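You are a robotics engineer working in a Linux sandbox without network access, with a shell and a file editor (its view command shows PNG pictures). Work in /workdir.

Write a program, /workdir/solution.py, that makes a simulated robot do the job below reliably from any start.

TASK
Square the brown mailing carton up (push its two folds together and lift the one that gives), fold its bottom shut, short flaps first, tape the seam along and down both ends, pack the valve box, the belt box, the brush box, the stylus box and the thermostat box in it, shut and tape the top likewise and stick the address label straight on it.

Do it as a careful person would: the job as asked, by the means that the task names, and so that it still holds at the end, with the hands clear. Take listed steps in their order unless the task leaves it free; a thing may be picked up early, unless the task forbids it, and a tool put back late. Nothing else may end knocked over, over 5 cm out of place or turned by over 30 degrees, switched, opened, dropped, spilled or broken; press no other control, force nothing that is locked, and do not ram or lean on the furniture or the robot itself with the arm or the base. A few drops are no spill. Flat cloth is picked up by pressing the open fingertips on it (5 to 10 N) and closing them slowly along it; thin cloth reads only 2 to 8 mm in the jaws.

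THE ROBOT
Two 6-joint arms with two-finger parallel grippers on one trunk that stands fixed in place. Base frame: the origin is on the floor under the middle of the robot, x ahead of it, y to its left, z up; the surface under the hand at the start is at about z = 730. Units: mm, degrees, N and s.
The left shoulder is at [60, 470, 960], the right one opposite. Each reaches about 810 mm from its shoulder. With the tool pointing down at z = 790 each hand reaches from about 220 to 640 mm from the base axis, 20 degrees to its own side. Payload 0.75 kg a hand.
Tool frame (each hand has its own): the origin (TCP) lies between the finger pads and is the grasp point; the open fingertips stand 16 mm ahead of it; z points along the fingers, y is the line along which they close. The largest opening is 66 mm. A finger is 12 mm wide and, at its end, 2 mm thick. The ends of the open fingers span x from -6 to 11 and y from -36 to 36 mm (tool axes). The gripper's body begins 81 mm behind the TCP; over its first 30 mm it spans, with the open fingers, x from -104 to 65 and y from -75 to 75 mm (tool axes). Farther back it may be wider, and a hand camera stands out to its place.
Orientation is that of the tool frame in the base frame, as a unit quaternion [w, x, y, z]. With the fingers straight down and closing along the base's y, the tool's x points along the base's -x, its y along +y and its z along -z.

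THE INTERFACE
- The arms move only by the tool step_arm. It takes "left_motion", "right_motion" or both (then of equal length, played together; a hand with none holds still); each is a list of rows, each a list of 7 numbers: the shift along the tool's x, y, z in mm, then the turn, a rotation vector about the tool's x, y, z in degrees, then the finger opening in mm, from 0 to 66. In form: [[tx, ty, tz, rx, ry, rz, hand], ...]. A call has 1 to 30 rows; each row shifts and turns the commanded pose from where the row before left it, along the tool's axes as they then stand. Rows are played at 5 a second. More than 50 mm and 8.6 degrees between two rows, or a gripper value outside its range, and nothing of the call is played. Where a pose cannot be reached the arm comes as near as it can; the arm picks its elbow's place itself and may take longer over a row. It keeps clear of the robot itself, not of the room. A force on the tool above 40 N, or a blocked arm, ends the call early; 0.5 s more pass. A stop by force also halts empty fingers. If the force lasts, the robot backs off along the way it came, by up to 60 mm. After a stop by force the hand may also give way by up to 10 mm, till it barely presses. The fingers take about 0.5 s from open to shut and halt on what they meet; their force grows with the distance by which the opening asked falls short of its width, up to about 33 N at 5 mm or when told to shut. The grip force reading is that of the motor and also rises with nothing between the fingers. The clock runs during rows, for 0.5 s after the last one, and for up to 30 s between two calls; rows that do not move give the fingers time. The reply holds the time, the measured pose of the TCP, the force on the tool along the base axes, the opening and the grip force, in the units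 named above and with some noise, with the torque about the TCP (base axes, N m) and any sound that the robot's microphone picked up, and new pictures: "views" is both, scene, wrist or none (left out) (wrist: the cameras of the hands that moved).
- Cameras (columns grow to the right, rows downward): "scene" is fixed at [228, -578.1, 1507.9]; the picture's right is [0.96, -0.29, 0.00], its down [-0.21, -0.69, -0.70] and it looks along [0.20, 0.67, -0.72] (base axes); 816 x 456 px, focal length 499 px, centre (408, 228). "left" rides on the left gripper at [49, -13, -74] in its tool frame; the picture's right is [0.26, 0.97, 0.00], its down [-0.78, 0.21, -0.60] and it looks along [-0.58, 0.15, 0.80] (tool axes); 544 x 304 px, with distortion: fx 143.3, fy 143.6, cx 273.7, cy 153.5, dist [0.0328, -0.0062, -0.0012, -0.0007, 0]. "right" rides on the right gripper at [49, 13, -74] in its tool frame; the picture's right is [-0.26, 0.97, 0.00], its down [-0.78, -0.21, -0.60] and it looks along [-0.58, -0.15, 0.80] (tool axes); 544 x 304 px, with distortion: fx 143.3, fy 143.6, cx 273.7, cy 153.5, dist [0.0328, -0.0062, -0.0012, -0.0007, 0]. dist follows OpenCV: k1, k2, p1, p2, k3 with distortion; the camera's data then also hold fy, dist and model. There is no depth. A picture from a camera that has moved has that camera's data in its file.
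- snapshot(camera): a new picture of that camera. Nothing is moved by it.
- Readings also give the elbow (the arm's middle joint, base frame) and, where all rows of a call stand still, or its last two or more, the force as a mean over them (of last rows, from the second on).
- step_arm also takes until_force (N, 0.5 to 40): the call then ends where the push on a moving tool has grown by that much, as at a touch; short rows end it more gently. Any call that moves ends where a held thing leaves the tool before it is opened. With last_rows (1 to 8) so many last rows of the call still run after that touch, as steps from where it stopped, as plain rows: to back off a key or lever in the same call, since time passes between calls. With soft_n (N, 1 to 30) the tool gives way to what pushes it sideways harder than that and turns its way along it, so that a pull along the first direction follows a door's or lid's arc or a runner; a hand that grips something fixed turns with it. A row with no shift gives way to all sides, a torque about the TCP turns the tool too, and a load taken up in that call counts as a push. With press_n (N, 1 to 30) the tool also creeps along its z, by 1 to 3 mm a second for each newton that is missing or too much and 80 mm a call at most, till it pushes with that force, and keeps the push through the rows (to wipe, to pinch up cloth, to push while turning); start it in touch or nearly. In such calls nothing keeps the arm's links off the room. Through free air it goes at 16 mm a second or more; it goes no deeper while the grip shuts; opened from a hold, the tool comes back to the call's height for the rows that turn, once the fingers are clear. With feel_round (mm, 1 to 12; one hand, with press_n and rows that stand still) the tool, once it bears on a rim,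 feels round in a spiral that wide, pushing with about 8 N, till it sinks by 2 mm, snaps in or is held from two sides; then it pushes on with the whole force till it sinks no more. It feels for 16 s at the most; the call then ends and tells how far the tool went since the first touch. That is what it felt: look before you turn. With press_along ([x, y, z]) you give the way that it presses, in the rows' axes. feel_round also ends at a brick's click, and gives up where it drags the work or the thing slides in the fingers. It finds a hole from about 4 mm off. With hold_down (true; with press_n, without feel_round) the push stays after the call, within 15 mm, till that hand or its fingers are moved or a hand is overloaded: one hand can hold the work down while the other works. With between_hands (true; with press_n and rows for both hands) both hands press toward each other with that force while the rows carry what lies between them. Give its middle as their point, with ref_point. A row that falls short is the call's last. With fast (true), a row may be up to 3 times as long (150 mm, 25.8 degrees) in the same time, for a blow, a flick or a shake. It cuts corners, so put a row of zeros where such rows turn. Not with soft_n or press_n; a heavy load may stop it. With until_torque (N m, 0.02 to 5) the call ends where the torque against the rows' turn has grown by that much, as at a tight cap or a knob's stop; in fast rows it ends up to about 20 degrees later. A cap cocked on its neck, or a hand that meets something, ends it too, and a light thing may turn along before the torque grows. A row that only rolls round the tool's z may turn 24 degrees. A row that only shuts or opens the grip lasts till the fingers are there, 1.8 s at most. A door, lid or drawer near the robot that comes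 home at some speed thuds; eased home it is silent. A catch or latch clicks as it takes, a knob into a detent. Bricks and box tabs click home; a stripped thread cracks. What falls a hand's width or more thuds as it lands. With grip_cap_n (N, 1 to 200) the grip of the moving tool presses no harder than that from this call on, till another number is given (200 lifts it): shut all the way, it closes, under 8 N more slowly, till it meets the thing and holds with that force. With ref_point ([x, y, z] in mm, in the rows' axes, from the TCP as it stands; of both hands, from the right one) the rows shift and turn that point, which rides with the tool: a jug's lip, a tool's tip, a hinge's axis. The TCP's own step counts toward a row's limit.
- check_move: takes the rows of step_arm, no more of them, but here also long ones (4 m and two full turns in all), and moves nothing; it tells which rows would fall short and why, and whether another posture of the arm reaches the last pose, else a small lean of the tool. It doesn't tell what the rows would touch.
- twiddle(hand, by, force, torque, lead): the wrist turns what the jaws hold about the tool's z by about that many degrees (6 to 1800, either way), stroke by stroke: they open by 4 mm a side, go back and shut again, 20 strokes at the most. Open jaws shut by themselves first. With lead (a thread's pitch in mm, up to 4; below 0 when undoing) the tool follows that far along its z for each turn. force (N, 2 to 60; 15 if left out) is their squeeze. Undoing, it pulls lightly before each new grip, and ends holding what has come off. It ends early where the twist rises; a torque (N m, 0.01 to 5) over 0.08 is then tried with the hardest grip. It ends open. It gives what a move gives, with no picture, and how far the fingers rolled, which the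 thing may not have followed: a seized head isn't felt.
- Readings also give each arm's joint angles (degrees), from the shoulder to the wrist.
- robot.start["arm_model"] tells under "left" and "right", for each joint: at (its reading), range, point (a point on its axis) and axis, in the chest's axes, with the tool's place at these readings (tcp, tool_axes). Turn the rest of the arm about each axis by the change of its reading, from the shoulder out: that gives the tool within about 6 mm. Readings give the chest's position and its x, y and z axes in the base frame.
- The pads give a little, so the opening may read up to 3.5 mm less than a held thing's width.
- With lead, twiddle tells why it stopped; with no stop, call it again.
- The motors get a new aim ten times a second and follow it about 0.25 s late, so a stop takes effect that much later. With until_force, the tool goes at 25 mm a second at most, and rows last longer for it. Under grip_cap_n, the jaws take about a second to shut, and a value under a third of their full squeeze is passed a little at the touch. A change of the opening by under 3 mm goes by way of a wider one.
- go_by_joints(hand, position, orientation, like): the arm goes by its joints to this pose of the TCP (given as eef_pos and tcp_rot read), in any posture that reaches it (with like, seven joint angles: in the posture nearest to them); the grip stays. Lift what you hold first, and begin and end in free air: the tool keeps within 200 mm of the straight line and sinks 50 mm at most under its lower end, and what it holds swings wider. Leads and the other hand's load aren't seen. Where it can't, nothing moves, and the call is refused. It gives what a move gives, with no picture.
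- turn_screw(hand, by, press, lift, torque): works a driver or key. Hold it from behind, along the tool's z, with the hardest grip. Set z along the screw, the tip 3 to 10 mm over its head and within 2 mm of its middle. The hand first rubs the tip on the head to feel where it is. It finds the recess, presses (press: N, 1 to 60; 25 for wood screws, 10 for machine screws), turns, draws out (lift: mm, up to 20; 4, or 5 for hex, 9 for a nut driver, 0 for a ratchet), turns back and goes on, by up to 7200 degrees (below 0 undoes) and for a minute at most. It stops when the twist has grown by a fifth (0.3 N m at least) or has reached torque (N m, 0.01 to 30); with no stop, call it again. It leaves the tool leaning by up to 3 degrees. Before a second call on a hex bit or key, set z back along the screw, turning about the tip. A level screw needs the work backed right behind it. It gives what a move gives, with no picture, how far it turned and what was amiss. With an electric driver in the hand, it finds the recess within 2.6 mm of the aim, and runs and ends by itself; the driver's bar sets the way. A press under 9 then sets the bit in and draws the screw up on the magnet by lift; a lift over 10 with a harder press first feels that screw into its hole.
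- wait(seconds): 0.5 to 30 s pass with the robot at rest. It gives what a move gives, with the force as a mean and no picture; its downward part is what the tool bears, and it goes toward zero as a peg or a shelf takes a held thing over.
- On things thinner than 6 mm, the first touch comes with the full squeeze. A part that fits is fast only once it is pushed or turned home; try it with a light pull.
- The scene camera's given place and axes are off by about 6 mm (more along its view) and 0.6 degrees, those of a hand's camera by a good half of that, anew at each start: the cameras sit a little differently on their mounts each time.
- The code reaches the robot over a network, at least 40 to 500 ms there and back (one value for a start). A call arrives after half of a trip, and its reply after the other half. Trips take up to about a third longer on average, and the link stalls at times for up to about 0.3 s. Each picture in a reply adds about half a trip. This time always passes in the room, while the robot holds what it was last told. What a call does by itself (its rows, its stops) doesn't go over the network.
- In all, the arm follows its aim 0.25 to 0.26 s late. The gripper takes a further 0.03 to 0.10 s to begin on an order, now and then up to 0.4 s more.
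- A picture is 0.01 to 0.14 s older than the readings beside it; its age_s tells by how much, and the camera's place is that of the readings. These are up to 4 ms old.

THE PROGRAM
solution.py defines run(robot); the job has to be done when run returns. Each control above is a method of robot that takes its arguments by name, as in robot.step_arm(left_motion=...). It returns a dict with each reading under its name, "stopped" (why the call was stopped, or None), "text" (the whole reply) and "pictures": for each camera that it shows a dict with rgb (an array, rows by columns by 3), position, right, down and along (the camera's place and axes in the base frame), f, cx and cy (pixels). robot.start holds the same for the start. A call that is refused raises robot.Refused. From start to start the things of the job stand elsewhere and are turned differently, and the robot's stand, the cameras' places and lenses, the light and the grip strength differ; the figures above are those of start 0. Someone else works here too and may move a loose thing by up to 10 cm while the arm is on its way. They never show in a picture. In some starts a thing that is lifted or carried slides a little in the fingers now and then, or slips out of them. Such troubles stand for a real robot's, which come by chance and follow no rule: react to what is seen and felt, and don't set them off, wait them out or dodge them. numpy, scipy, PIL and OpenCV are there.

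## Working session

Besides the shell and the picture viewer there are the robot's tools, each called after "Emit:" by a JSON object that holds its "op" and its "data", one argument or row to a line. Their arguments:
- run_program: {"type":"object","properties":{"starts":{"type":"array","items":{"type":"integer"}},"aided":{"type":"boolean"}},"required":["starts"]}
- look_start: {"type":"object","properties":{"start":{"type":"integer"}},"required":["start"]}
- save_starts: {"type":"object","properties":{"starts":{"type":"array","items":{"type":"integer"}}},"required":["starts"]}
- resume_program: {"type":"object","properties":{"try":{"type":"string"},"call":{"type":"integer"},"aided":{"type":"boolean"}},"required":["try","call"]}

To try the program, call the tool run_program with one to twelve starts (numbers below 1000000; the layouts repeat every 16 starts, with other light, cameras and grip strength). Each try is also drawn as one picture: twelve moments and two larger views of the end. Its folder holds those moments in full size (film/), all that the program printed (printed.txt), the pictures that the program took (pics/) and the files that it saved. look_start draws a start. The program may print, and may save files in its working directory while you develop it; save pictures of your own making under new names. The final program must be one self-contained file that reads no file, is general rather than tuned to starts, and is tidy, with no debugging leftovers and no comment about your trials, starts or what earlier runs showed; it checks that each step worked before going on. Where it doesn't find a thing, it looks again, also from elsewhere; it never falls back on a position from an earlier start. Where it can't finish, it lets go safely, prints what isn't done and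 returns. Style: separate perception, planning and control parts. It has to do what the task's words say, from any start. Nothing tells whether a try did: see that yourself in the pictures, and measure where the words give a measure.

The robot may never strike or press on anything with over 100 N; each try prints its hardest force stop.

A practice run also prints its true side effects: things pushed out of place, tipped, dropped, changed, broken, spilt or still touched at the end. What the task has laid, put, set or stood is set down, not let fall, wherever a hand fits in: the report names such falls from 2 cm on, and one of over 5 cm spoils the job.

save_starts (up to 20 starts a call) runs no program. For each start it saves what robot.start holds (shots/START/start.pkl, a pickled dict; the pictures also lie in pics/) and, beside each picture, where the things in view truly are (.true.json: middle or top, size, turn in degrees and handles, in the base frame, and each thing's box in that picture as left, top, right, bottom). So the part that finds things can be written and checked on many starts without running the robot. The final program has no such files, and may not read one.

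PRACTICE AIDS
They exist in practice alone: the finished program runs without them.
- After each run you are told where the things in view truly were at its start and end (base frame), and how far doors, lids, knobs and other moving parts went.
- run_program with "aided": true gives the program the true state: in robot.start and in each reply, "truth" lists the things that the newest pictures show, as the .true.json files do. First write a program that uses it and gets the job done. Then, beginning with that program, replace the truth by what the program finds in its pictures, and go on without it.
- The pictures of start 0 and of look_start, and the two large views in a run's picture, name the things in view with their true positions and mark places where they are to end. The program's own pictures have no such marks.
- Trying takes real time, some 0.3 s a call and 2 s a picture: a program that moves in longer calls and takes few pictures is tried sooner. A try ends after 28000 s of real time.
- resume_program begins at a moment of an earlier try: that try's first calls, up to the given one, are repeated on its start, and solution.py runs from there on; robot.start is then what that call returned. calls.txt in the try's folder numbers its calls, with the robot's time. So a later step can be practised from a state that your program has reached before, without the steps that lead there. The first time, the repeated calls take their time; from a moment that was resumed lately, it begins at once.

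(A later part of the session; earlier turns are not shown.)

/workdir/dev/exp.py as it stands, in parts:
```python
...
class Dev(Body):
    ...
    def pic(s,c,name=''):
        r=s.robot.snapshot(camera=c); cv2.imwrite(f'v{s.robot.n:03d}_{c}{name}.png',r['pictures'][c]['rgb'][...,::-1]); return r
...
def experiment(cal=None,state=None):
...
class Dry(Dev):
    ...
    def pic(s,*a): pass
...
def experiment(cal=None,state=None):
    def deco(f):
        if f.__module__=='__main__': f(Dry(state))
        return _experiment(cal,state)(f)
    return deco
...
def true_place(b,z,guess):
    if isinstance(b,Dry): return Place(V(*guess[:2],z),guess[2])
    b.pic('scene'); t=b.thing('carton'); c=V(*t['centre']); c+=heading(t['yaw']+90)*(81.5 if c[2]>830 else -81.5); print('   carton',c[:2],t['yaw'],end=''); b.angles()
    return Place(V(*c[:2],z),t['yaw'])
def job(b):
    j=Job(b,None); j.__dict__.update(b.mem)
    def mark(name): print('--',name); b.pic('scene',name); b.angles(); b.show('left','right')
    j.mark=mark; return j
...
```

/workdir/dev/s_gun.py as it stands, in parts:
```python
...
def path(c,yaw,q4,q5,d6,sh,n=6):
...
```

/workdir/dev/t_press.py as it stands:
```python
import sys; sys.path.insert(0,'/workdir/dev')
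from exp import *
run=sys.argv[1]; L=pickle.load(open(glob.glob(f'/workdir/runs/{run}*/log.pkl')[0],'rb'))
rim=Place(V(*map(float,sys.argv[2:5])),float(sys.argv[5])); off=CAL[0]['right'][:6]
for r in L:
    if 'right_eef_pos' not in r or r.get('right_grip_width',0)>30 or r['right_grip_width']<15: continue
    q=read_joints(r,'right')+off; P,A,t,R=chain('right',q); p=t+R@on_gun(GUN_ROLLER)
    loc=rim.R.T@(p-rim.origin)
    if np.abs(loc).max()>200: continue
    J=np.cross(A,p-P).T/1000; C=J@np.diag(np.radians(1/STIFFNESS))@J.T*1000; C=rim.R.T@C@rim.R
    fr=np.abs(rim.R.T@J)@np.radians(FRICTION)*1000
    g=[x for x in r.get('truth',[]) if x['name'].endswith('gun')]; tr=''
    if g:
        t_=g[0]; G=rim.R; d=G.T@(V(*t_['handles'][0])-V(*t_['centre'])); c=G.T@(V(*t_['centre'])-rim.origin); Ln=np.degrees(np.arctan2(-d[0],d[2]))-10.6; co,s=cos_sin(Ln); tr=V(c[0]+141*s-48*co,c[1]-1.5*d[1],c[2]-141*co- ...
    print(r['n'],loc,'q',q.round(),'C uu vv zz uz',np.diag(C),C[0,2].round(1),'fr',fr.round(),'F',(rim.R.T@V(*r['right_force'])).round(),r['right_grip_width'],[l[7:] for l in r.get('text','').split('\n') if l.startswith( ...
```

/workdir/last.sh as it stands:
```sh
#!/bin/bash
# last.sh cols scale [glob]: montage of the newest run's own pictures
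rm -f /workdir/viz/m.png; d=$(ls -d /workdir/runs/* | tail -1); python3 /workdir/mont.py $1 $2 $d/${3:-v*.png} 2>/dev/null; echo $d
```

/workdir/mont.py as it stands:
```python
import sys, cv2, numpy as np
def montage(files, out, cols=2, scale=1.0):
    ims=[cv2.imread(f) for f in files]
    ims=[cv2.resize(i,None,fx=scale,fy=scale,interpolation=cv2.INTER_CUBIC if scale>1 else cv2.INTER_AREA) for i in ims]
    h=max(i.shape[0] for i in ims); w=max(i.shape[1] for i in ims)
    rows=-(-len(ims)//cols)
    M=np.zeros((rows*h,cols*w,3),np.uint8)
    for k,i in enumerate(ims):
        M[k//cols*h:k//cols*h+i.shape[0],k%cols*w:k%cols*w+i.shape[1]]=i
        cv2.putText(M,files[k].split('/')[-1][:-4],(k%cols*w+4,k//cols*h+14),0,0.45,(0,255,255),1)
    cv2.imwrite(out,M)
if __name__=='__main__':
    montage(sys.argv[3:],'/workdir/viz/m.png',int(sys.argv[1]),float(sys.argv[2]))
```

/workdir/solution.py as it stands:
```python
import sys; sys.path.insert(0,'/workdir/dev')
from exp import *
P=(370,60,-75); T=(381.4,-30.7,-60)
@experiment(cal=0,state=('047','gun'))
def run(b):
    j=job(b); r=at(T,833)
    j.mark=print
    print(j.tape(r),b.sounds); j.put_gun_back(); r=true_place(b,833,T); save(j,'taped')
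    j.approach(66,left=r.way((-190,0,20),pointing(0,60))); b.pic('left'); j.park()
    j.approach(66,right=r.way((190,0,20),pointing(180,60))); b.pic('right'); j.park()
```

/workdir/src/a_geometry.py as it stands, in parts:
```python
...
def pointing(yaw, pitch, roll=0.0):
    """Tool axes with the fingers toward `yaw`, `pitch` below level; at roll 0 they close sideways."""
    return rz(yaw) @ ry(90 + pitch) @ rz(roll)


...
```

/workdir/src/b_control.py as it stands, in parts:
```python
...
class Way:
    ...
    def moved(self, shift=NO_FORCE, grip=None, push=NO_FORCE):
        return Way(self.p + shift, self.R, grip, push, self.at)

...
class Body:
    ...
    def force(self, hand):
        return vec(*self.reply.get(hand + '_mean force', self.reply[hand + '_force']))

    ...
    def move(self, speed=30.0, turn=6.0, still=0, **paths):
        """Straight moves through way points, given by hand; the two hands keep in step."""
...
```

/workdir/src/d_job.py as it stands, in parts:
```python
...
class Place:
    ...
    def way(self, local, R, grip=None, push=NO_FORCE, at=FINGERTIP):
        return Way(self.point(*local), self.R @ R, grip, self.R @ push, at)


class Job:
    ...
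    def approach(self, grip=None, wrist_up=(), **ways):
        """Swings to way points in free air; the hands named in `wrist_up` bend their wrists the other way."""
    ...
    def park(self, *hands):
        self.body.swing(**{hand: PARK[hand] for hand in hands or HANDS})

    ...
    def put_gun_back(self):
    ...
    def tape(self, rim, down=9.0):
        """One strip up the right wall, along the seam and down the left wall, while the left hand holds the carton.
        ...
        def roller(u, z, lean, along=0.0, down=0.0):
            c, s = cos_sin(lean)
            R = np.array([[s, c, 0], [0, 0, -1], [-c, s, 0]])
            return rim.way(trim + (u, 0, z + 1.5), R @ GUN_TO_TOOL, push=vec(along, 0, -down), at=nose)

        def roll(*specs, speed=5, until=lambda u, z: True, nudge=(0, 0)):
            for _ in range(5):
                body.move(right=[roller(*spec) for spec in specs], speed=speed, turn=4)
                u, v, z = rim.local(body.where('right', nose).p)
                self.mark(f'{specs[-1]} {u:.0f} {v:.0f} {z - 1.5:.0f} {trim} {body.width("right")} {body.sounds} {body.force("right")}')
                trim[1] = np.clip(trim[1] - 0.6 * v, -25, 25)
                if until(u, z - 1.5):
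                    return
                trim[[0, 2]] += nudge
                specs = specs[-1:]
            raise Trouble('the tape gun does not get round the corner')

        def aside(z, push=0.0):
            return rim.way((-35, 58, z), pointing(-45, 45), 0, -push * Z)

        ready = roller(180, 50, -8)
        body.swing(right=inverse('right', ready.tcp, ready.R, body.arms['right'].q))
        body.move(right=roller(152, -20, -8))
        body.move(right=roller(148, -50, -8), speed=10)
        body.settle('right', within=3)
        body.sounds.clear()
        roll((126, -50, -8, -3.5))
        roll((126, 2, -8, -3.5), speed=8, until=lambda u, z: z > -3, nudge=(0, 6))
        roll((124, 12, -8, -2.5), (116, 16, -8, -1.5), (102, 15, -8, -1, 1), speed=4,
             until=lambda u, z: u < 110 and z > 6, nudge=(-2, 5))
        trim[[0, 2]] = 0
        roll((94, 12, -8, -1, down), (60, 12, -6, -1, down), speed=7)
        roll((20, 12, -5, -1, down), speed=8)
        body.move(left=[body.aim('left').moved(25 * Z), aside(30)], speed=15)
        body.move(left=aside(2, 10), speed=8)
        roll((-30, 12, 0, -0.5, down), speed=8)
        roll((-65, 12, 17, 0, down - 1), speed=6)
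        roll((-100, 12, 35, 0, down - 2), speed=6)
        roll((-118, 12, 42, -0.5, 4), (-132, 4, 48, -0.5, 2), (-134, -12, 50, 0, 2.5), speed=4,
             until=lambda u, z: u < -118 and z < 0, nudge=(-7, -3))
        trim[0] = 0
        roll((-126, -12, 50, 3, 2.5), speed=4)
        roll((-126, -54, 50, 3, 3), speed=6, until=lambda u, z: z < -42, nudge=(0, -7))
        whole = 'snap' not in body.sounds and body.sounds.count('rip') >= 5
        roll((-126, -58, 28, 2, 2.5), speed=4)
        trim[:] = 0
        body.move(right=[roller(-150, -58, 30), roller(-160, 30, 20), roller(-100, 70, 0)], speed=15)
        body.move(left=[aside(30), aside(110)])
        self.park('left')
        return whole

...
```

Emit:
{"op": "resume_program", "data": {
  "try": "047_start0",
  "call": 287,
  "aided": true
}}

```text
start 0: the program ran to its end; ended at 692 s after 38 calls; force stops 0; side effects: none; picture: runs/049_start0/film.png
truly, at the start (base frame, mm): brown mailing carton middle [394.0, 5.0, 732.0], turned -94.0 degrees; valve box middle [498.0, 416.0, 758.0], turned -32.0 degrees; brown mailing carton inside top [350.0, 8.0, 813.0], turned -94.0 degrees; belt box middle [445.0, 312.0, 751.0], turned -32.0 degrees; brush box middle [391.0, 477.0, 753.0], turned -32.0 degrees; stylus box middle [358.0, 361.0, 750.0], turned -32.0 degrees; thermostat box middle [294.0, 418.0, 755.0], turned -32.0 degrees; address label middle [545.0, -254.0, 805.0], turned -104.0 degrees; brown mailing carton left bottom flap middle [309.0, 41.0, 738.0], turned to 0.0 degrees (shut 90.0, open 0.0); brown mailing carton front bottom flap middle [303.0, 11.0, 732.0], turned to 0.0 degrees (shut 90.0, open 0.0); brown mailing carton left wall middle [396.0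, 35.0, 738.0], turned to 2.0 degrees (shut 90.0, open 0.0); brown mailing carton back bottom flap middle [292.0, -149.0, 741.0], turned to 0.0 degrees (shut 90.0, open 0.0); brown mailing carton back wall middle [383.0, -155.0, 741.0], turned to 178.0 degrees (shut 90.0, open 0.0); brown mailing carton right bottom flap middle [294.0, -179.0, 735.0], turned to -0.0 degrees (shut 90.0, open 0.0); brown mailing carton left top flap middle [483.0, 29.0, 738.0], turned to 0.0 degrees (shut 90.0, open 0.0); order board middle [397.0, 401.0, 734.0], turned -122.0 degrees
truly, at the end (base frame, mm): brown mailing carton middle [450.0, 13.0, 782.0], turned -60.0 degrees; address label middle [545.0, -254.0, 805.0], turned -104.0 degrees
truly, parts that move: brown mailing carton left bottom flap turns from 90 (shut) to 0 (open) degrees: 0 at the start, 0 to 0 on the way, 0 at the end; brown mailing carton front bottom flap turns from 90 (shut) to 0 (open) degrees: 0 at the start, 0 to 0 on the way, 0 at the end; brown mailing carton left wall turns from 90 (shut) to 0 (open) degrees: 2 at the start, 2 to 87.6 on the way, 87.6 at the end; brown mailing carton back bottom flap turns from 90 (shut) to 0 (open) degrees: 0 at the start, 0 to 0 on the way, 0 at the end; brown mailing carton back wall turns from 90 (shut) to 0 (open) degrees: 178 at the start, 92.4 to 178 on the way, 92.4 at the end; brown mailing carton right bottom flap turns from 90 (shut) to 0 (open) degrees: -0 at the start, -0 to -0 on the way, -0 at the end; brown mailing carton left top flap turns from 90 (shut) to 0 (open) degrees: 0 at the start, 0 to 90 on the way, 90 at the end; brown mailing carton front top flap turns from 90 (shut) to 0 (open) degrees: 90.1 at the start, 90.1 to 90.3 on the way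, 90.3 at the end
(126, -50, -8, -3.5) 114 -1 -48 [0. 0. 0.] 22.5 ['rip'] [ -0.5 -10.2  -0.8]
(126, 2, -8, -3.5) 109 2 7 [0.  0.4 0. ] 22.6 ['rip', 'rip'] [ 1.9 -2.7 -7.7]
(102, 15, -8, -1, 1) 91 -2 17 [ 0.  -0.8  0. ] 21.7 ['rip', 'rip', 'rip'] [-5.3 -4.4 -4.7]
(60, 12, -6, -1, 9.0) 53 -4 11 [0.  0.4 0. ] 21.6 ['rip', 'rip', 'rip', 'rip'] [-1.9 -5.5  7.1]
(20, 12, -5, -1, 9.0) 13 -2 11 [0. 3. 0.] 21.6 ['rip', 'rip', 'rip', 'rip', 'rip'] [-1.2 -5.1  7.7]
(-30, 12, 0, -0.5, 9.0) -35 -4 11 [0.  4.3 0. ] 21.6 ['rip', 'rip', 'rip', 'rip', 'rip', 'rip'] [-1.6 -6.5  5.2]
(-65, 12, 17, 0, 8.0) -71 -2 13 [0.  6.6 0. ] 21.6 ['rip', 'rip', 'rip', 'rip', 'rip', 'rip', 'rip'] [ 0.2 -6.8  7.6]
(-100, 12, 35, 0, 7.0) -111 -4 11 [0.  7.6 0. ] 21.7 ['rip', 'rip', 'rip', 'rip', 'rip', 'rip', 'rip', 'rip'] [ 0.4 -9.7  6.6]
(-134, -12, 50, 0, 2.5) -145 -2 -15 [ 0.  10.3  0. ] 21.6 ['rip', 'rip', 'rip', 'rip', 'rip', 'rip', 'rip', 'rip'] [ -0.6 -15.6  -1.9]
(-126, -12, 50, 3, 2.5) -121 5 -18 [ 0.  11.4  0. ] 21.7 ['rip', 'rip', 'rip', 'rip', 'rip', 'rip', 'rip', 'rip', 'rip'] [ 0.2 20.7 -8.9]
(-126, -54, 50, 3, 3) -121 1 -56 [0.  8.7 0. ] 21.7 ['rip', 'rip', 'rip', 'rip', 'rip', 'rip', 'rip', 'rip', 'rip'] [-1.1  2.3 -1.1]
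(-126, -58, 28, 2, 2.5) -133 -2 -58 [0.  8.1 0. ] 21.7 ['rip', 'rip', 'rip', 'rip', 'rip', 'rip', 'rip', 'rip', 'rip'] [-0.2 14.4 -6.1]
True ['rip', 'rip', 'rip', 'rip', 'rip', 'rip', 'rip', 'rip', 'rip']
   carton [379.4 -27.7] -60.0     
checkpoint taped call 319
```

```bash
cd /workdir; ./last.sh 2 1.2 'v*'
```

```text
/workdir/runs/049_start0
```

View /workdir/viz/m.png

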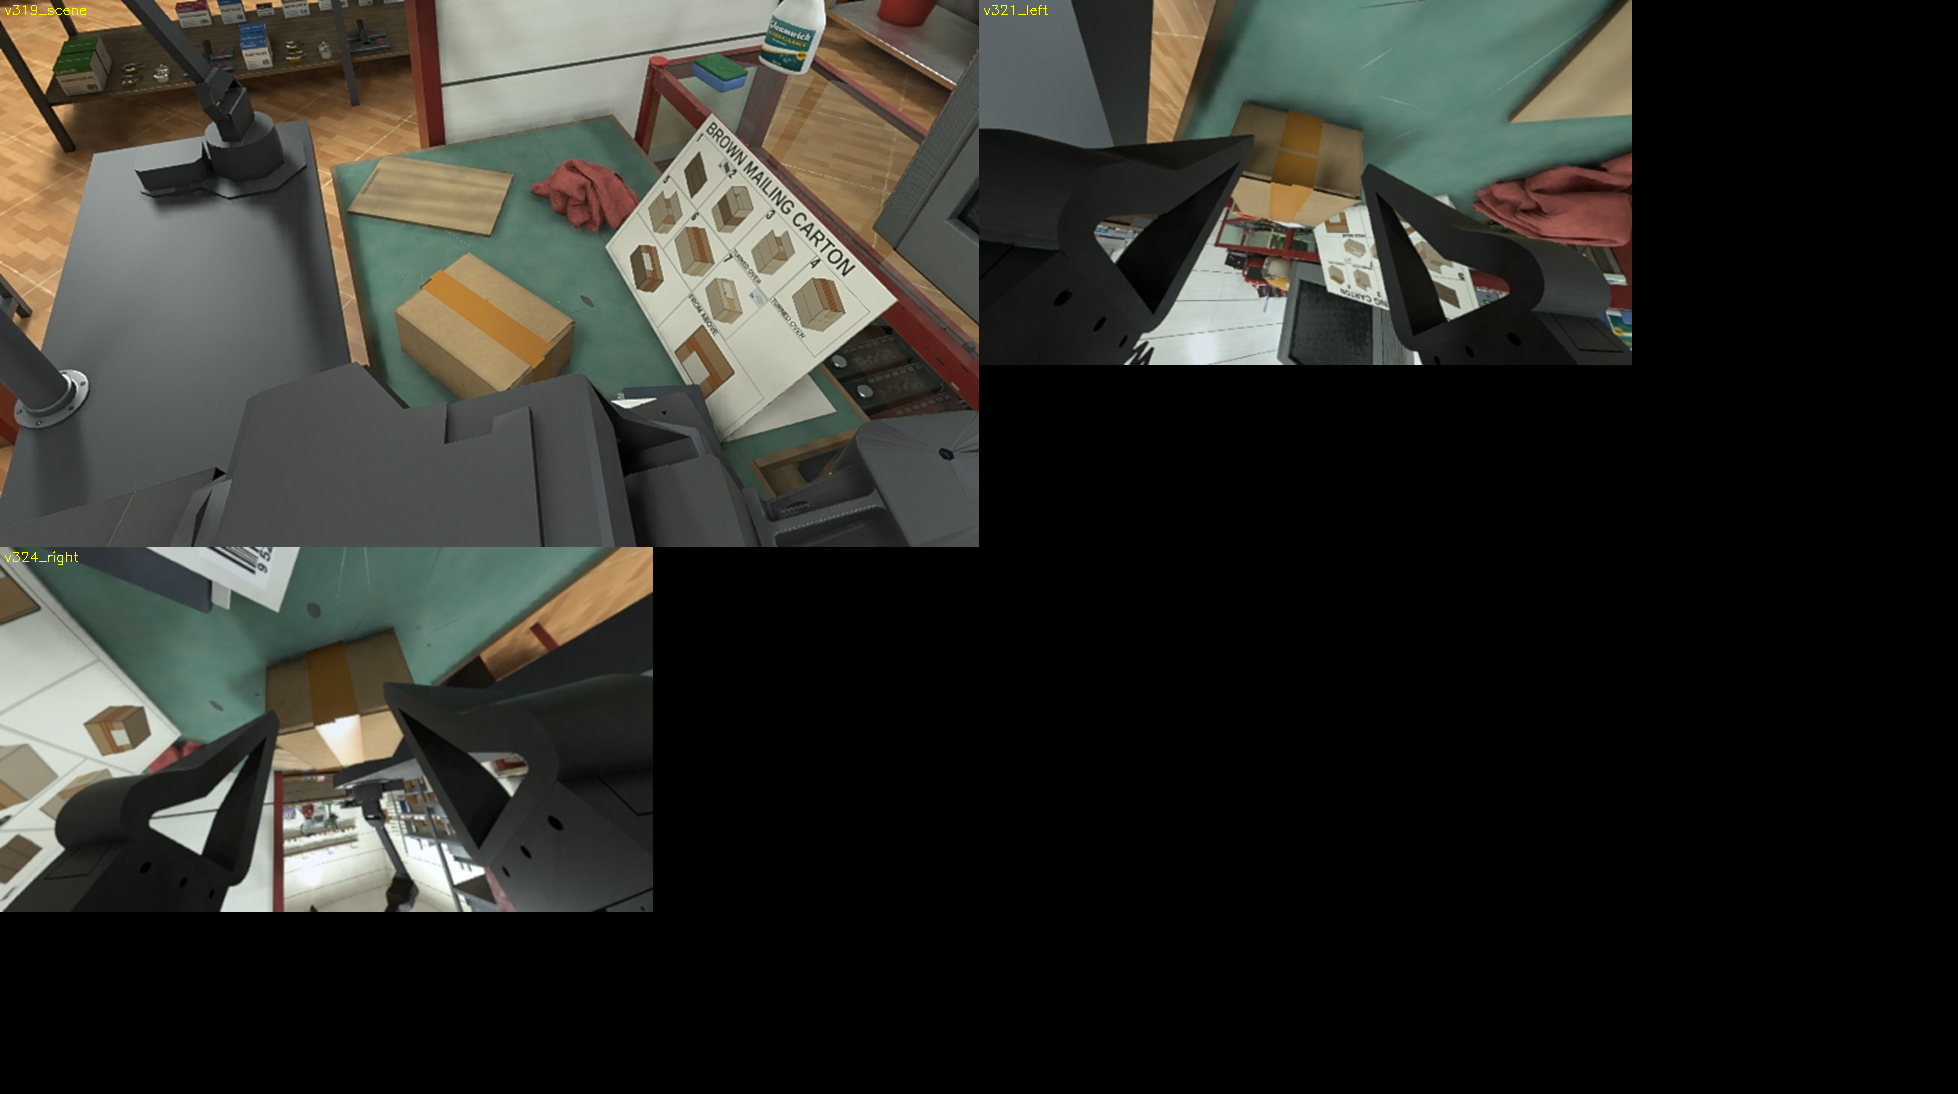

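```bash
cd /workdir; python3 - <<'E'
import pickle
L=pickle.load(open('/workdir/runs/049_start0/log.pkl','rb'))
for r in L: print(r['n'],r.get('heard'),end='; ')
E
echo; python3 dev/t_press.py 049 381.4 -30.7 833 -60 | cut -c1-70,105-; python3 - <<'E'
import cv2,glob
im=cv2.imread('/workdir/runs/047_start0/v311_sceneend.png')[0:260,270:480]
im2=cv2.imread('/workdir/runs/048_start0/v304_scenewall.png')[60:320,270:480]
cv2.imwrite('/workdir/viz/m.png',cv2.resize(cv2.hconcat([im,im2]),None,fx=3.5,fy=3.5,interpolation=cv2.INTER_CUBIC))
E
```

```text
0 None; 288 None; 289 None; 290 None; 291 None; 292 None; 293 rip; 294 rip; 295 rip; 296 rip; 297 rip; 298 None; 299 None; 300 rip; 301 rip; 302 rip; 303 None; 304 rip; 305 None; 306 None; 307 None; 308 None; 309 None; 310 snap; 311 None; 312 None; 313 None; 314 None; 315 None; 316 None; 317 None; 318 None; 319 None; 320 None; 321 None; 322 None; 323 None; 324 None; 325 None; 
288 [176.2  -7.9  44.6] q [ 27.   3. 128.  -6. -41.  12.] C uu vv zz u F [-1.  1. -1.] 21.7 []
289 [148.2  -9.8 -23.2] q [ 32.  13. 132.   2. -55.   7.] C uu vv zz u F [1. 1. 1.] 21.7 []
290 [146.9 -10.9 -52.6] q [ 33.  19. 133.   3. -61.   6.] C uu vv zz u F [ 1.  1. -1.] 21.7 []
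291 [147.   -3.6 -50.1] q [ 33.  19. 131.   3. -60.   6.] C uu vv zz u F [ 0. -7. -1.] 21.7 []
292 [147.6  -0.1 -48.8] q [ 33.  19. 131.   3. -60.   6.] C uu vv zz u F [ 0. -7. -1.] 21.7 []
293 [114.4  -0.6 -46.5] q [ 38.  20. 130.   8. -60.   6.] C uu vv zz u F [ 9. -6. -1.] 22.5 ['rip']
294 [109.3   2.    8.5] q [ 38.  11. 129.   8. -50.   5.] C uu vv zz u F [ 3.  0. -8.] 22.6 ['rip']
295 [91.1 -2.  18.1] q [ 42.   9. 128.  15. -47.  -1.] C uu vv zz uz [[ 1. -7. -5.] 21.7 ['rip']
296 [53.5 -4.3 12.9] q [ 50.  11. 125.  26. -47. -12.] C uu vv zz uz [[ 4. -4.  7.] 21.6 ['rip']
297 [12.6 -2.2 12.7] q [ 57.  13. 120.  35. -48. -19.] C uu vv zz uz [[ 4. -4.  8.] 21.6 ['rip']
298 [12.2 -1.8 12.7] q [ 57.  13. 120.  35. -48. -19.] C uu vv zz uz [[ 4. -3.  7.] 21.6 []
299 [11.8 -1.8 12.5] q [ 57.  13. 120.  35. -48. -19.] C uu vv zz uz [[ 3. -2.  6.] 21.6 []
300 [-35.5  -4.   13. ] q [ 66.  17. 112.  49. -49. -35.] C uu vv zz u F [ 5. -5.  5.] 21.6 ['rip']
301 [-71.3  -1.7  14.1] q [ 75.  26.  97.  63. -53. -63.] C uu vv zz u.] F [ 6. -3.  8.] 21.6 ['rip']
302 [-111.1   -4.4   12.3] q [ 83.  39.  77.  74. -56. -91.] C uu vv z.] F [ 9. -5.  7.] 21.7 ['rip']
303 [-144.6   -1.8  -13.4] q [  88.   57.   54.   78.  -58. -114.] C u. 4. 9.] F [13. -8. -2.] 21.6 []
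304 [-120.8    4.5  -16.7] q [  86.   56.   56.   77.  -59. -114.] C u. 4. 9.] F [-18.  11.  -9.] 21.7 ['rip']
305 [-120.7    1.   -54.5] q [  86.   60.   57.   75.  -60. -109.] C u. 4. 9.] F [-3.  0. -1.] 21.7 []
306 [-132.5   -2.4  -56.5] q [ 84.  47.  77.  67. -59. -79.] C uu vv z.] F [-13.   7.  -6.] 21.7 []
307 [-105.9   -0.7   75.8] q [ 74.  19.  98.  64. -49. -54.] C uu vv z  4. 10.] F [-7.  8. -5.] 21.7 []
308 [-106.3   -1.5   75.2] q [ 74.  19.  98.  64. -49. -54.] C uu vv z  4. 10.] F [-8.  8. -6.] 21.7 []
309 [-105.8   -1.9   75.3] q [ 74.  18.  98.  64. -49. -54.] C uu vv z  4. 10.] F [-6.  6. -5.] 21.7 []
```

View /workdir/viz/m.png

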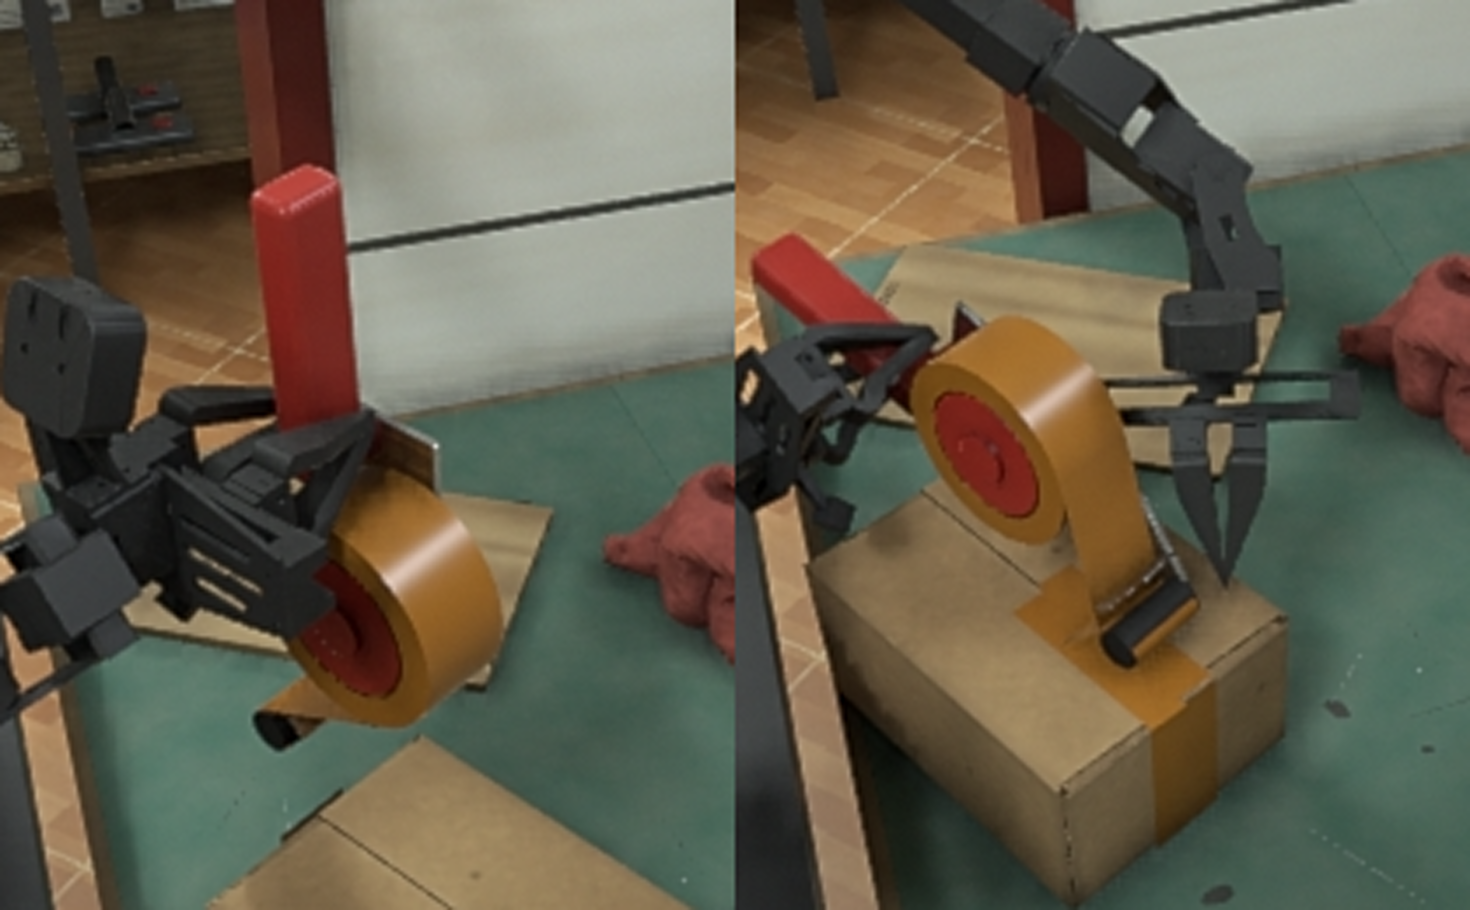

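```bash
cd /workdir; python3 - <<'E'
p='src/d_job.py'; s=open(p).read()
s=s.replace("""        roll((-126, -58, 28, 2, 2.5), speed=4)
        trim[:] = 0
        body.move(right=[roller(-150, -58, 30),""","""        body.sounds.clear()
        for z, lean in (-62, 38), (-68, 28), (-73, 20):
            if 'snap' not in body.sounds:
                roll((-126, z, lean, 3, 3), speed=3)
        trim[:] = 0
        body.move(right=[roller(-150, -58, 30),""")
open(p,'w').write(s)
E
python3 solution.py | tail -1
```

```text
False []
```

Emit:
{"op": "resume_program", "data": {
  "try": "047_start0",
  "call": 287,
  "aided": true
}}

```text
start 0: the program ran to its end; ended at 695 s after 40 calls; force stops 0; side effects: none; picture: runs/050_start0/film.png
truly, at the start (base frame, mm): brown mailing carton middle [394.0, 5.0, 732.0], turned -94.0 degrees; valve box middle [498.0, 416.0, 758.0], turned -32.0 degrees; brown mailing carton inside top [350.0, 8.0, 813.0], turned -94.0 degrees; belt box middle [445.0, 312.0, 751.0], turned -32.0 degrees; brush box middle [391.0, 477.0, 753.0], turned -32.0 degrees; stylus box middle [358.0, 361.0, 750.0], turned -32.0 degrees; thermostat box middle [294.0, 418.0, 755.0], turned -32.0 degrees; address label middle [545.0, -254.0, 805.0], turned -104.0 degrees; brown mailing carton left bottom flap middle [309.0, 41.0, 738.0], turned to 0.0 degrees (shut 90.0, open 0.0); brown mailing carton front bottom flap middle [303.0, 11.0, 732.0], turned to 0.0 degrees (shut 90.0, open 0.0); brown mailing carton left wall middle [396.0, 35.0, 738.0], turned to 2.0 degrees (shut 90.0, open 0.0); brown mailing carton back bottom flap middle [292.0, -149.0, 741.0], turned to 0.0 degrees (shut 90.0, open 0.0); brown mailing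 carton back wall middle [383.0, -155.0, 741.0], turned to 178.0 degrees (shut 90.0, open 0.0); brown mailing carton right bottom flap middle [294.0, -179.0, 735.0], turned to -0.0 degrees (shut 90.0, open 0.0); brown mailing carton left top flap middle [483.0, 29.0, 738.0], turned to 0.0 degrees (shut 90.0, open 0.0); order board middle [397.0, 401.0, 734.0], turned -122.0 degrees
truly, at the end (base frame, mm): brown mailing carton middle [450.0, 13.0, 782.0], turned -59.0 degrees; address label middle [545.0, -254.0, 805.0], turned -104.0 degrees
truly, parts that move: brown mailing carton left bottom flap turns from 90 (shut) to 0 (open) degrees: 0 at the start, 0 to 0 on the way, 0 at the end; brown mailing carton front bottom flap turns from 90 (shut) to 0 (open) degrees: 0 at the start, 0 to 0 on the way, 0 at the end; brown mailing carton left wall turns from 90 (shut) to 0 (open) degrees: 2 at the start, 2 to 87.6 on the way, 87.6 at the end; brown mailing carton back bottom flap turns from 90 (shut) to 0 (open) degrees: 0 at the start, 0 to 0 on the way, 0 at the end; brown mailing carton back wall turns from 90 (shut) to 0 (open) degrees: 178 at the start, 92.4 to 178 on the way, 92.4 at the end; brown mailing carton right bottom flap turns from 90 (shut) to 0 (open) degrees: -0 at the start, -0 to -0 on the way, -0 at the end; brown mailing carton left top flap turns from 90 (shut) to 0 (open) degrees: 0 at the start, 0 to 90 on the way, 90 at the end; brown mailing carton front top flap turns from 90 (shut) to 0 (open) degrees: 90.1 at the start, 90.1 to 90.3 on the way, 90.3 at the end
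(126, -50, -8, -3.5) 114 -1 -48 [0. 0. 0.] 22.5 ['rip'] [-0.3 -9.5 -1.2]
(126, 2, -8, -3.5) 108 2 7 [0.  0.6 0. ] 22.7 ['rip', 'snap', 'rip', 'snap', 'rip'] [ 1.8 -2.7 -7.8]
(102, 15, -8, -1, 1) 91 -3 17 [ 0.  -0.7  0. ] 22.0 ['rip', 'snap', 'rip', 'snap', 'rip', 'rip'] [-4.2 -6.4 -3. ]
(60, 12, -6, -1, 9.0) 54 -3 11 [0.  0.8 0. ] 21.9 ['rip', 'snap', 'rip', 'snap', 'rip', 'rip', 'rip'] [-2.3 -5.1  7.4]
(20, 12, -5, -1, 9.0) 12 -3 11 [0.  2.7 0. ] 21.9 ['rip', 'snap', 'rip', 'snap', 'rip', 'rip', 'rip', 'rip'] [-0.4 -5.   7.2]
(-30, 12, 0, -0.5, 9.0) -36 -4 12 [0.  4.7 0. ] 21.9 ['rip', 'snap', 'rip', 'snap', 'rip', 'rip', 'rip', 'rip', 'rip', 'rip'] [-0.9 -6.3  6.8]
(-65, 12, 17, 0, 8.0) -74 -3 12 [0.  7.4 0. ] 21.9 ['rip', 'snap', 'rip', 'snap', 'rip', 'rip', 'rip', 'rip', 'rip', 'rip', 'rip'] [-0.4 -6.3  7.8]
(-100, 12, 35, 0, 7.0) -111 -4 10 [0.  9.3 0. ] 22.0 ['rip', 'snap', 'rip', 'snap', 'rip', 'rip', 'rip', 'rip', 'rip', 'rip', 'rip', 'rip'] [-0.4 -9.4  7. ]
(-134, -12, 50, 0, 2.5) -145 -2 -16 [ 0.  11.6  0. ] 22.0 ['rip', 'snap', 'rip', 'snap', 'rip', 'rip', 'rip', 'rip', 'rip', 'rip', 'rip', 'rip'] [  0.6 -16.2  -1.4]
(-126, -12, 50, 3, 2.5) -122 4 -21 [ 0.  12.6  0. ] 22.1 ['rip', 'snap', 'rip', 'snap', 'rip', 'rip', 'rip', 'rip', 'rip', 'rip', 'rip', 'rip'] [-0.4 19.  -8.8]
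(-126, -54, 50, 3, 3) -122 -1 -59 [ 0.  10.2  0. ] 22.1 ['rip', 'snap', 'rip', 'snap', 'rip', 'rip', 'rip', 'rip', 'rip', 'rip', 'rip', 'rip'] [-1.8 -7.5  0.2]
(-126, -62, 38, 3, 3) -127 -3 -66 [ 0.  10.8  0. ] 22.1 [] [-2.1 15.5 -6.7]
(-126, -68, 28, 3, 3) -137 -2 -64 [ 0.  12.8  0. ] 22.1 [] [-3.7 14.3 -3.4]
(-126, -73, 20, 3, 3) -145 1 -60 [ 0.  13.9  0. ] 22.1 [] [-3.8 15.9 -0.1]
False []
   carton [380.1 -29. ] -59.0     
checkpoint taped call 321
```

```bash
cd /workdir; python3 - <<'E'
import pickle,cv2
L=pickle.load(open('/workdir/runs/050_start0/log.pkl','rb'))
for r in L: print(r['n'],r.get('heard'),end='; ')
o=[]
import glob
for d in('049','050'):
    l=cv2.imread(glob.glob(f'/workdir/runs/{d}*/v*_left.png')[0])[60:220,170:370]; r=cv2.imread(glob.glob(f'/workdir/runs/{d}*/v*_right.png')[0])[50:210,180:380]
    o.append(cv2.hconcat([l,r]))
cv2.imwrite('/workdir/viz/m.png',cv2.resize(cv2.vconcat(o),None,fx=3.5,fy=3.5,interpolation=cv2.INTER_CUBIC))
E
echo; grep -n "heard\|snap" -r runs/03*/printed.txt | cut -c1-170 | tail -40
```

```text
0 None; 288 None; 289 None; 290 None; 291 None; 292 None; 293 rip; 294 snap, rip, snap, rip; 295 rip; 296 rip; 297 rip; 298 None; 299 None; 300 rip, rip; 301 rip; 302 rip; 303 None; 304 None; 305 None; 306 None; 307 None; 308 None; 309 None; 310 None; 311 None; 312 snap; 313 None; 314 None; 315 None; 316 None; 317 None; 318 None; 319 None; 320 None; 321 None; 322 None; 323 None; 324 None; 325 None; 326 None; 327 None; 
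runs/030_start0/printed.txt:5:     gun roller [-34.5  -9.9   9.5] lean -14.9 ['heard: rip']
runs/030_start0/printed.txt:8:     gun roller [-117.2  -20.6   -5.3] lean -15.0 ['heard: rip, snap']
runs/032_start0/printed.txt:5:     gun roller [-78.1  -6.4  10.7] lean -3.5 ['heard: rip, rip']
runs/032_start0/printed.txt:18:     gun roller [-170.1    5.1  -48.5] lean 1.2 ['heard: snap']
runs/033_start0/printed.txt:1:w 21.6     gun roller [43.4  1.  11.2] lean 3.0 ['heard: rip']
runs/033_start0/printed.txt:2:w 21.6     gun roller [46.5 -2.2 10.3] lean -11.0 ['heard: snap, rip']
runs/033_start0/printed.txt:7:w 21.6     gun roller [35.2 -6.2  9.7] lean -36.5 ['heard: rip']
runs/033_start0/printed.txt:10:w 21.8     gun roller [148.1 -55.6 -61.9] lean -10.9 ['heard: snap']
runs/037_start0/printed.txt:12:w 21.9     gun roller [132.3   6.5 -50.8] lean -9.3 ['heard: rip']
runs/037_start0/printed.txt:15:w 22.8     gun roller [130.1   3.5  -7.6] lean -7.0 ['heard: rip']
runs/037_start0/printed.txt:20:w 23.9     gun roller [-80.7  27.7   9.6] lean 32.1 ['heard: snap']
runs/038_start0/printed.txt:1:w 22.4 read [120.2  -3.5 -46.9]     gun roller [130.8   4.4 -53. ] lean -13.1 ['heard: rip']
runs/038_start0/printed.txt:3:w 22.4 read [118.   -5.1   1.2]     gun roller [130.2   0.7  -5.3] lean -12.9 ['heard: rip']
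runs/038_start0/printed.txt:4:w 21.8 read [102.6  -7.5  17.3]     gun roller [105.5   1.1  13.5] lean -15.5 ['heard: rip']
runs/038_start0/printed.txt:6:w 21.7 read [85.  -6.5 14.4]     gun roller [83.9 -1.5 12.9] lean -8.3 ['heard: rip']
runs/038_start0/printed.txt:7:w 21.7 read [11.5 -7.8 14. ]     gun roller [10.3 -2.3 12.8] lean -5.6 ['heard: rip, rip']
runs/038_start0/printed.txt:10:w 21.7 read [-59.6  -9.   14.3]     gun roller [-61.1  -3.4  12.6] lean -1.3 ['heard: rip, rip']
runs/038_start0/printed.txt:11:w 21.7 read [-120.8  -15.8    4.6]     gun roller [-119.6   -7.5    2.9] lean 22.6 ['heard: rip']
```

View /workdir/viz/m.png

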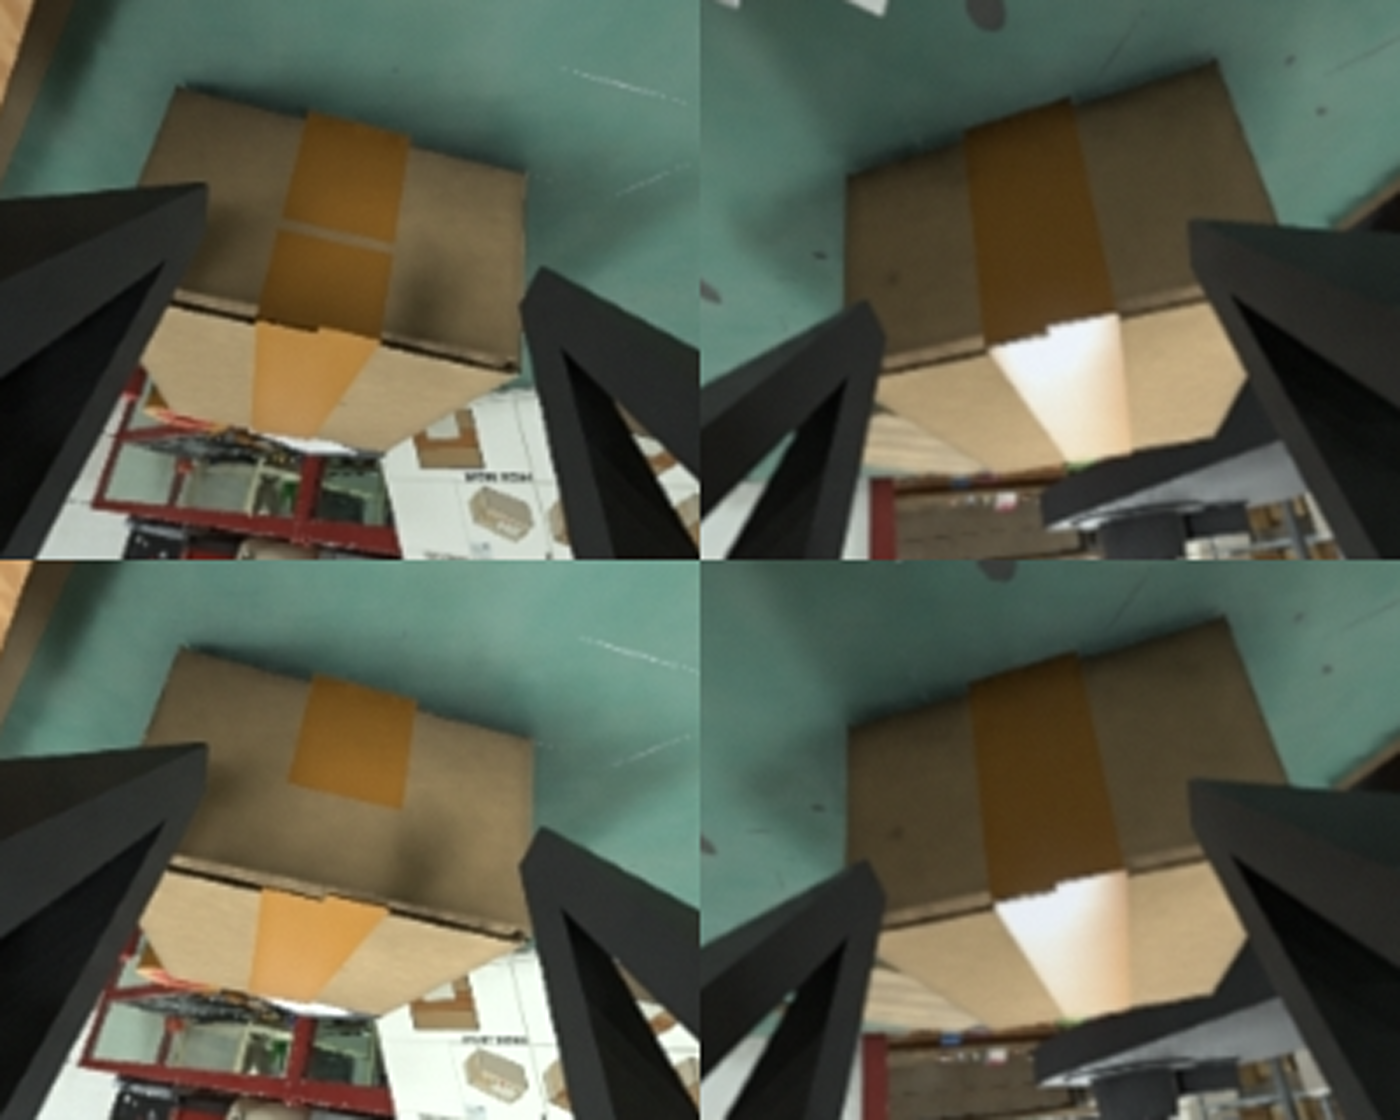

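```bash
cd /workdir; python3 - <<'E'
p='src/d_job.py'; s=open(p).read()
a=s.index("        roll((126, -50, -8, -3.5))"); b=s.index("        trim[:] = 0")
s=s[:a]+'''        roll((126, -50, -8, -5.5))
        roll((126, -25, -8, -5.5), speed=6)
        roll((126, -8, -8, -5.5), (126, 2, -8, -4), speed=5, until=lambda u, z: z > -3, nudge=(0, 6))
        roll((124, 10, -8, -3), (116, 12, -8, -1.5), (102, 12, -8, -1, 1), speed=4,
             until=lambda u, z: u < 110 and z > 6, nudge=(-2, 5))
        trim[[0, 2]] = 0
        roll((94, 12, -8, -1, down), (60, 12, -6, -1, down), speed=7)
        roll((20, 12, -5, -1, down), speed=8)
        body.move(left=[body.aim('left').moved(25 * Z), aside(30)], speed=15)
        body.move(left=aside(2, 10), speed=8)
        roll((-30, 12, 0, -0.5, down), speed=8)
        roll((-65, 12, 17, 0, down - 1), speed=6)
        roll((-95, 12, 35, 0, down - 2), speed=6)
        roll((-112, 12, 44, 0, 4), (-126, 4, 51, 0, 2), (-128, -10, 53, 0, 2.5), speed=4,
             until=lambda u, z: u < -118 and z < 0, nudge=(-7, -3))
        trim[0] = 0
        roll((-126, -10, 53, 5, 2.5), speed=4)
        roll((-126, -32, 53, 5, 3), speed=6)
        roll((-126, -52, 53, 5, 3), speed=6, until=lambda u, z: z < -45, nudge=(0, -7))
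        whole = 'snap' not in body.sounds and body.sounds.count('rip') >= 5
        body.sounds.clear()
        for z, lean in (-58, 40), (-62, 30):
            if 'snap' not in body.sounds:
                roll((-126, z, lean, 5, 3), speed=3)
'''+s[b:]
s=s.replace("""{body.sounds} {body.force("right")}')""","""{body.reply.get("heard")} {body.force("right")}')""")
open(p,'w').write(s)
E
cat > solution.py <<'E'
import sys; sys.path.insert(0,'/workdir/dev')
from exp import *
T=(385,-30,-57)
@experiment(cal=0,state=('040','gun'))
def run(b):
    j=job(b); r=true_place(b,912,T)
    j.mark=print
    print(j.tape(r),b.sounds); j.put_gun_back(); r=true_place(b,912,T)
    j.approach(66,left=r.way((-190,0,20),pointing(0,60))); b.pic('left'); j.park()
    j.approach(66,right=r.way((190,0,20),pointing(180,60))); b.pic('right'); j.park()
E
python3 solution.py | grep -v '^('; grep -n carton runs/040*/printed.txt
```

```text
False []
1:   carton [369.0, 54.0, 906.0] -81.0 wanted (370, 60, -75)
7:   carton [371.0, 56.0, 906.0] -75.0 wanted (370, 60, -75)
10:   carton [387.0, -23.0, 906.0] -55.0 wanted (385, -30, -57)
12:   carton [388.0, -22.0, 906.0] -55.0 wanted (385, -30, -57)
```

```bash
cd /workdir; sed -i 's/T=(385,-30,-57)/T=(387,-23,-55)/; s/j=job(b); r=true_place(b,912,T)/j=job(b); r=at(T,912)/; s/j.put_gun_back(); r=true_place(b,912,T)/j.put_gun_back()/' solution.py; python3 solution.py | grep -v '^('; cat > dev/tails.py <<'E'
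import cv2,glob,sys
o=[]
for d in sys.argv[1:]:
    l=cv2.imread(glob.glob(f'/workdir/runs/{d}*/v*_left.png')[-1])[60:220,170:370]; r=cv2.imread(glob.glob(f'/workdir/runs/{d}*/v*_right.png')[-1])[50:210,180:380]
    o.append(cv2.hconcat([l,r]))
cv2.imwrite('/workdir/viz/m.png',cv2.resize(cv2.vconcat(o),None,fx=2,fy=2,interpolation=cv2.INTER_CUBIC))
E
```

```text
False []
```

Emit:
{"op": "resume_program", "data": {
  "try": "040_start0",
  "call": 93,
  "aided": true
}}

```text
start 0: the program ran to its end; ended at 308 s after 43 calls; force stops 0; side effects: none; picture: runs/051_start0/film.png
truly, at the start (base frame, mm): brown mailing carton middle [394.0, 5.0, 732.0], turned -94.0 degrees; valve box middle [498.0, 416.0, 758.0], turned -32.0 degrees; brown mailing carton inside top [350.0, 8.0, 813.0], turned -94.0 degrees; belt box middle [445.0, 312.0, 751.0], turned -32.0 degrees; brush box middle [391.0, 477.0, 753.0], turned -32.0 degrees; stylus box middle [358.0, 361.0, 750.0], turned -32.0 degrees; thermostat box middle [294.0, 418.0, 755.0], turned -32.0 degrees; address label middle [545.0, -254.0, 805.0], turned -104.0 degrees; brown mailing carton left bottom flap middle [309.0, 41.0, 738.0], turned to 0.0 degrees (shut 90.0, open 0.0); brown mailing carton front bottom flap middle [303.0, 11.0, 732.0], turned to 0.0 degrees (shut 90.0, open 0.0); brown mailing carton left wall middle [396.0, 35.0, 738.0], turned to 2.0 degrees (shut 90.0, open 0.0); brown mailing carton back bottom flap middle [292.0, -149.0, 741.0], turned to 0.0 degrees (shut 90.0, open 0.0); brown mailing carton back wall middle [383.0, -155.0, 741.0], turned to 178.0 degrees (shut 90.0, open 0.0); brown mailing carton right bottom flap middle [294.0, -179.0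, 735.0], turned to -0.0 degrees (shut 90.0, open 0.0); brown mailing carton left top flap middle [483.0, 29.0, 738.0], turned to 0.0 degrees (shut 90.0, open 0.0); order board middle [397.0, 401.0, 734.0], turned -122.0 degrees
truly, at the end (base frame, mm): brown mailing carton middle [249.0, 153.0, 861.0], turned -52.0 degrees; valve box middle [499.0, 418.0, 758.0], turned -33.0 degrees; brown mailing carton inside top [314.0, 203.0, 906.0], turned -52.0 degrees; belt box middle [445.0, 315.0, 751.0], turned -33.0 degrees; brush box middle [394.0, 481.0, 753.0], turned -33.0 degrees; address label middle [545.0, -254.0, 805.0], turned -104.0 degrees; brown mailing carton back bottom flap middle [343.0, 233.0, 912.0], turned to 89.9 degrees (shut 90.0, open 0.0); brown mailing carton front bottom flap middle [282.0, 177.0, 912.0], turned to 90.0 degrees (shut 90.0, open 0.0); brown mailing carton right bottom flap middle [354.0, 148.0, 908.0], turned to 89.7 degrees (shut 90.0, open 0.0); brown mailing carton right wall middle [381.0, 117.0, 861.0], turned to 92.3 degrees (shut 90.0, open 0.0)
truly, parts that move: brown mailing carton left bottom flap turns from 90 (shut) to 0 (open) degrees: 0 at the start, 0 to 156.8 on the way, 94.5 at the end; brown mailing carton front bottom flap turns from 90 (shut) to 0 (open) degrees: 0 at the start, -88.7 to 90.6 on the way, 90 at the end; brown mailing carton left wall turns from 90 (shut) to 0 (open) degrees: 2 at the start, 2 to 135 on the way, 92.3 at the end; brown mailing carton back bottom flap turns from 90 (shut) to 0 (open) degrees: 0 at the start, -93.4 to 90.6 on the way, 89.9 at the end; brown mailing carton back wall turns from 90 (shut) to 0 (open) degrees: 178 at the start, 45 to 178 on the way, 87.7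 at the end; brown mailing carton right bottom flap turns from 90 (shut) to 0 (open) degrees: -0 at the start, -0 to 142.4 on the way, 89.7 at the end; brown mailing carton left top flap turns from 90 (shut) to 0 (open) degrees: 0 at the start, 0 to 0.3 on the way, 0.3 at the end; brown mailing carton right wall turns from 90 (shut) to 0 (open) degrees: 2 at the start, 2 to 135 on the way, 92.3 at the end
(126, -50, -8, -5.5) 105 -2 -49 [0. 0. 0.] 23.7 rip [ 6.  -3.9 -2.2]
(126, -25, -8, -5.5) 103 -3 -29 [0.  1.1 0. ] 23.7 rip [  3.8  -5.5 -10.9]
(126, 2, -8, -4) 103 0 0 [0.  2.8 0. ] 23.7 rip [  2.8  -3.7 -11.3]
(102, 12, -8, -1, 1) 105 3 10 [0.  2.6 0. ] 23.0 None [ 0.  -3.8 -6.9]
(60, 12, -6, -1, 9.0) 90 -11 -19 [0.  0.7 0. ] 24.7 rip [ -0.7 -11.3  -3.7]
(20, 12, -5, -1, 9.0) 61 0 -20 [0.  7.4 0. ] 27.7 None [ -1.  -14.6  -4.1]
(-30, 12, 0, -0.5, 9.0) -30 -6 -16 [0.  7.3 0. ] 22.0 None [-3.  -8.4 -3.8]
(-65, 12, 17, 0, 8.0) -51 7 -15 [ 0.  11.2  0. ] 21.8 None [ -0.3 -11.8  -5.1]
(-95, 12, 35, 0, 7.0) -90 4 -14 [0.  7.1 0. ] 21.5 None [  0.4 -10.4  -1.8]
(-128, -10, 53, 0, 2.5) -114 15 -5 [0.  4.9 0. ] 21.5 None [  0.4 -10.8  -1.2]
(-128, -10, 53, 0, 2.5) -116 11 -5 [-7.  -4.1 -3. ] 21.5 None [ 3.5 -0.3 -0.7]
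(-128, -10, 53, 0, 2.5) -117 6 -8 [-14.  -10.5  -6. ] 21.5 None [  2.6 -17.1   0.1]
(-128, -10, 53, 0, 2.5) -119 5 -10 [-21.  -14.3  -9. ] 22.3 None [  3.2 -19.   -0.2]
(-126, -10, 53, 5, 2.5) -83 1 -22 [  0.  -17.3  -9. ] 21.5 snap [ 1.4 14.8 -6.9]
(-126, -32, 53, 5, 3) -82 1 -34 [  0.  -17.8  -9. ] 21.5 None [0.2 0.6 0.1]
(-126, -52, 53, 5, 3) -74 6 -42 [  0.  -18.3  -9. ] 21.5 None [ 0.4 -1.   4.1]
(-126, -52, 53, 5, 3) -71 5 -45 [  0. -22. -16.] 21.5 None [2.8 1.1 6. ]
(-126, -58, 40, 5, 3) -77 -1 -59 [  0.  -24.8 -16. ] 21.5 None [ 2.2 10.5 -0.2]
(-126, -62, 30, 5, 3) -71 -6 -81 [  0.  -24.2 -16. ] 21.5 None [ 3.7  9.8 -6.4]
False []
```

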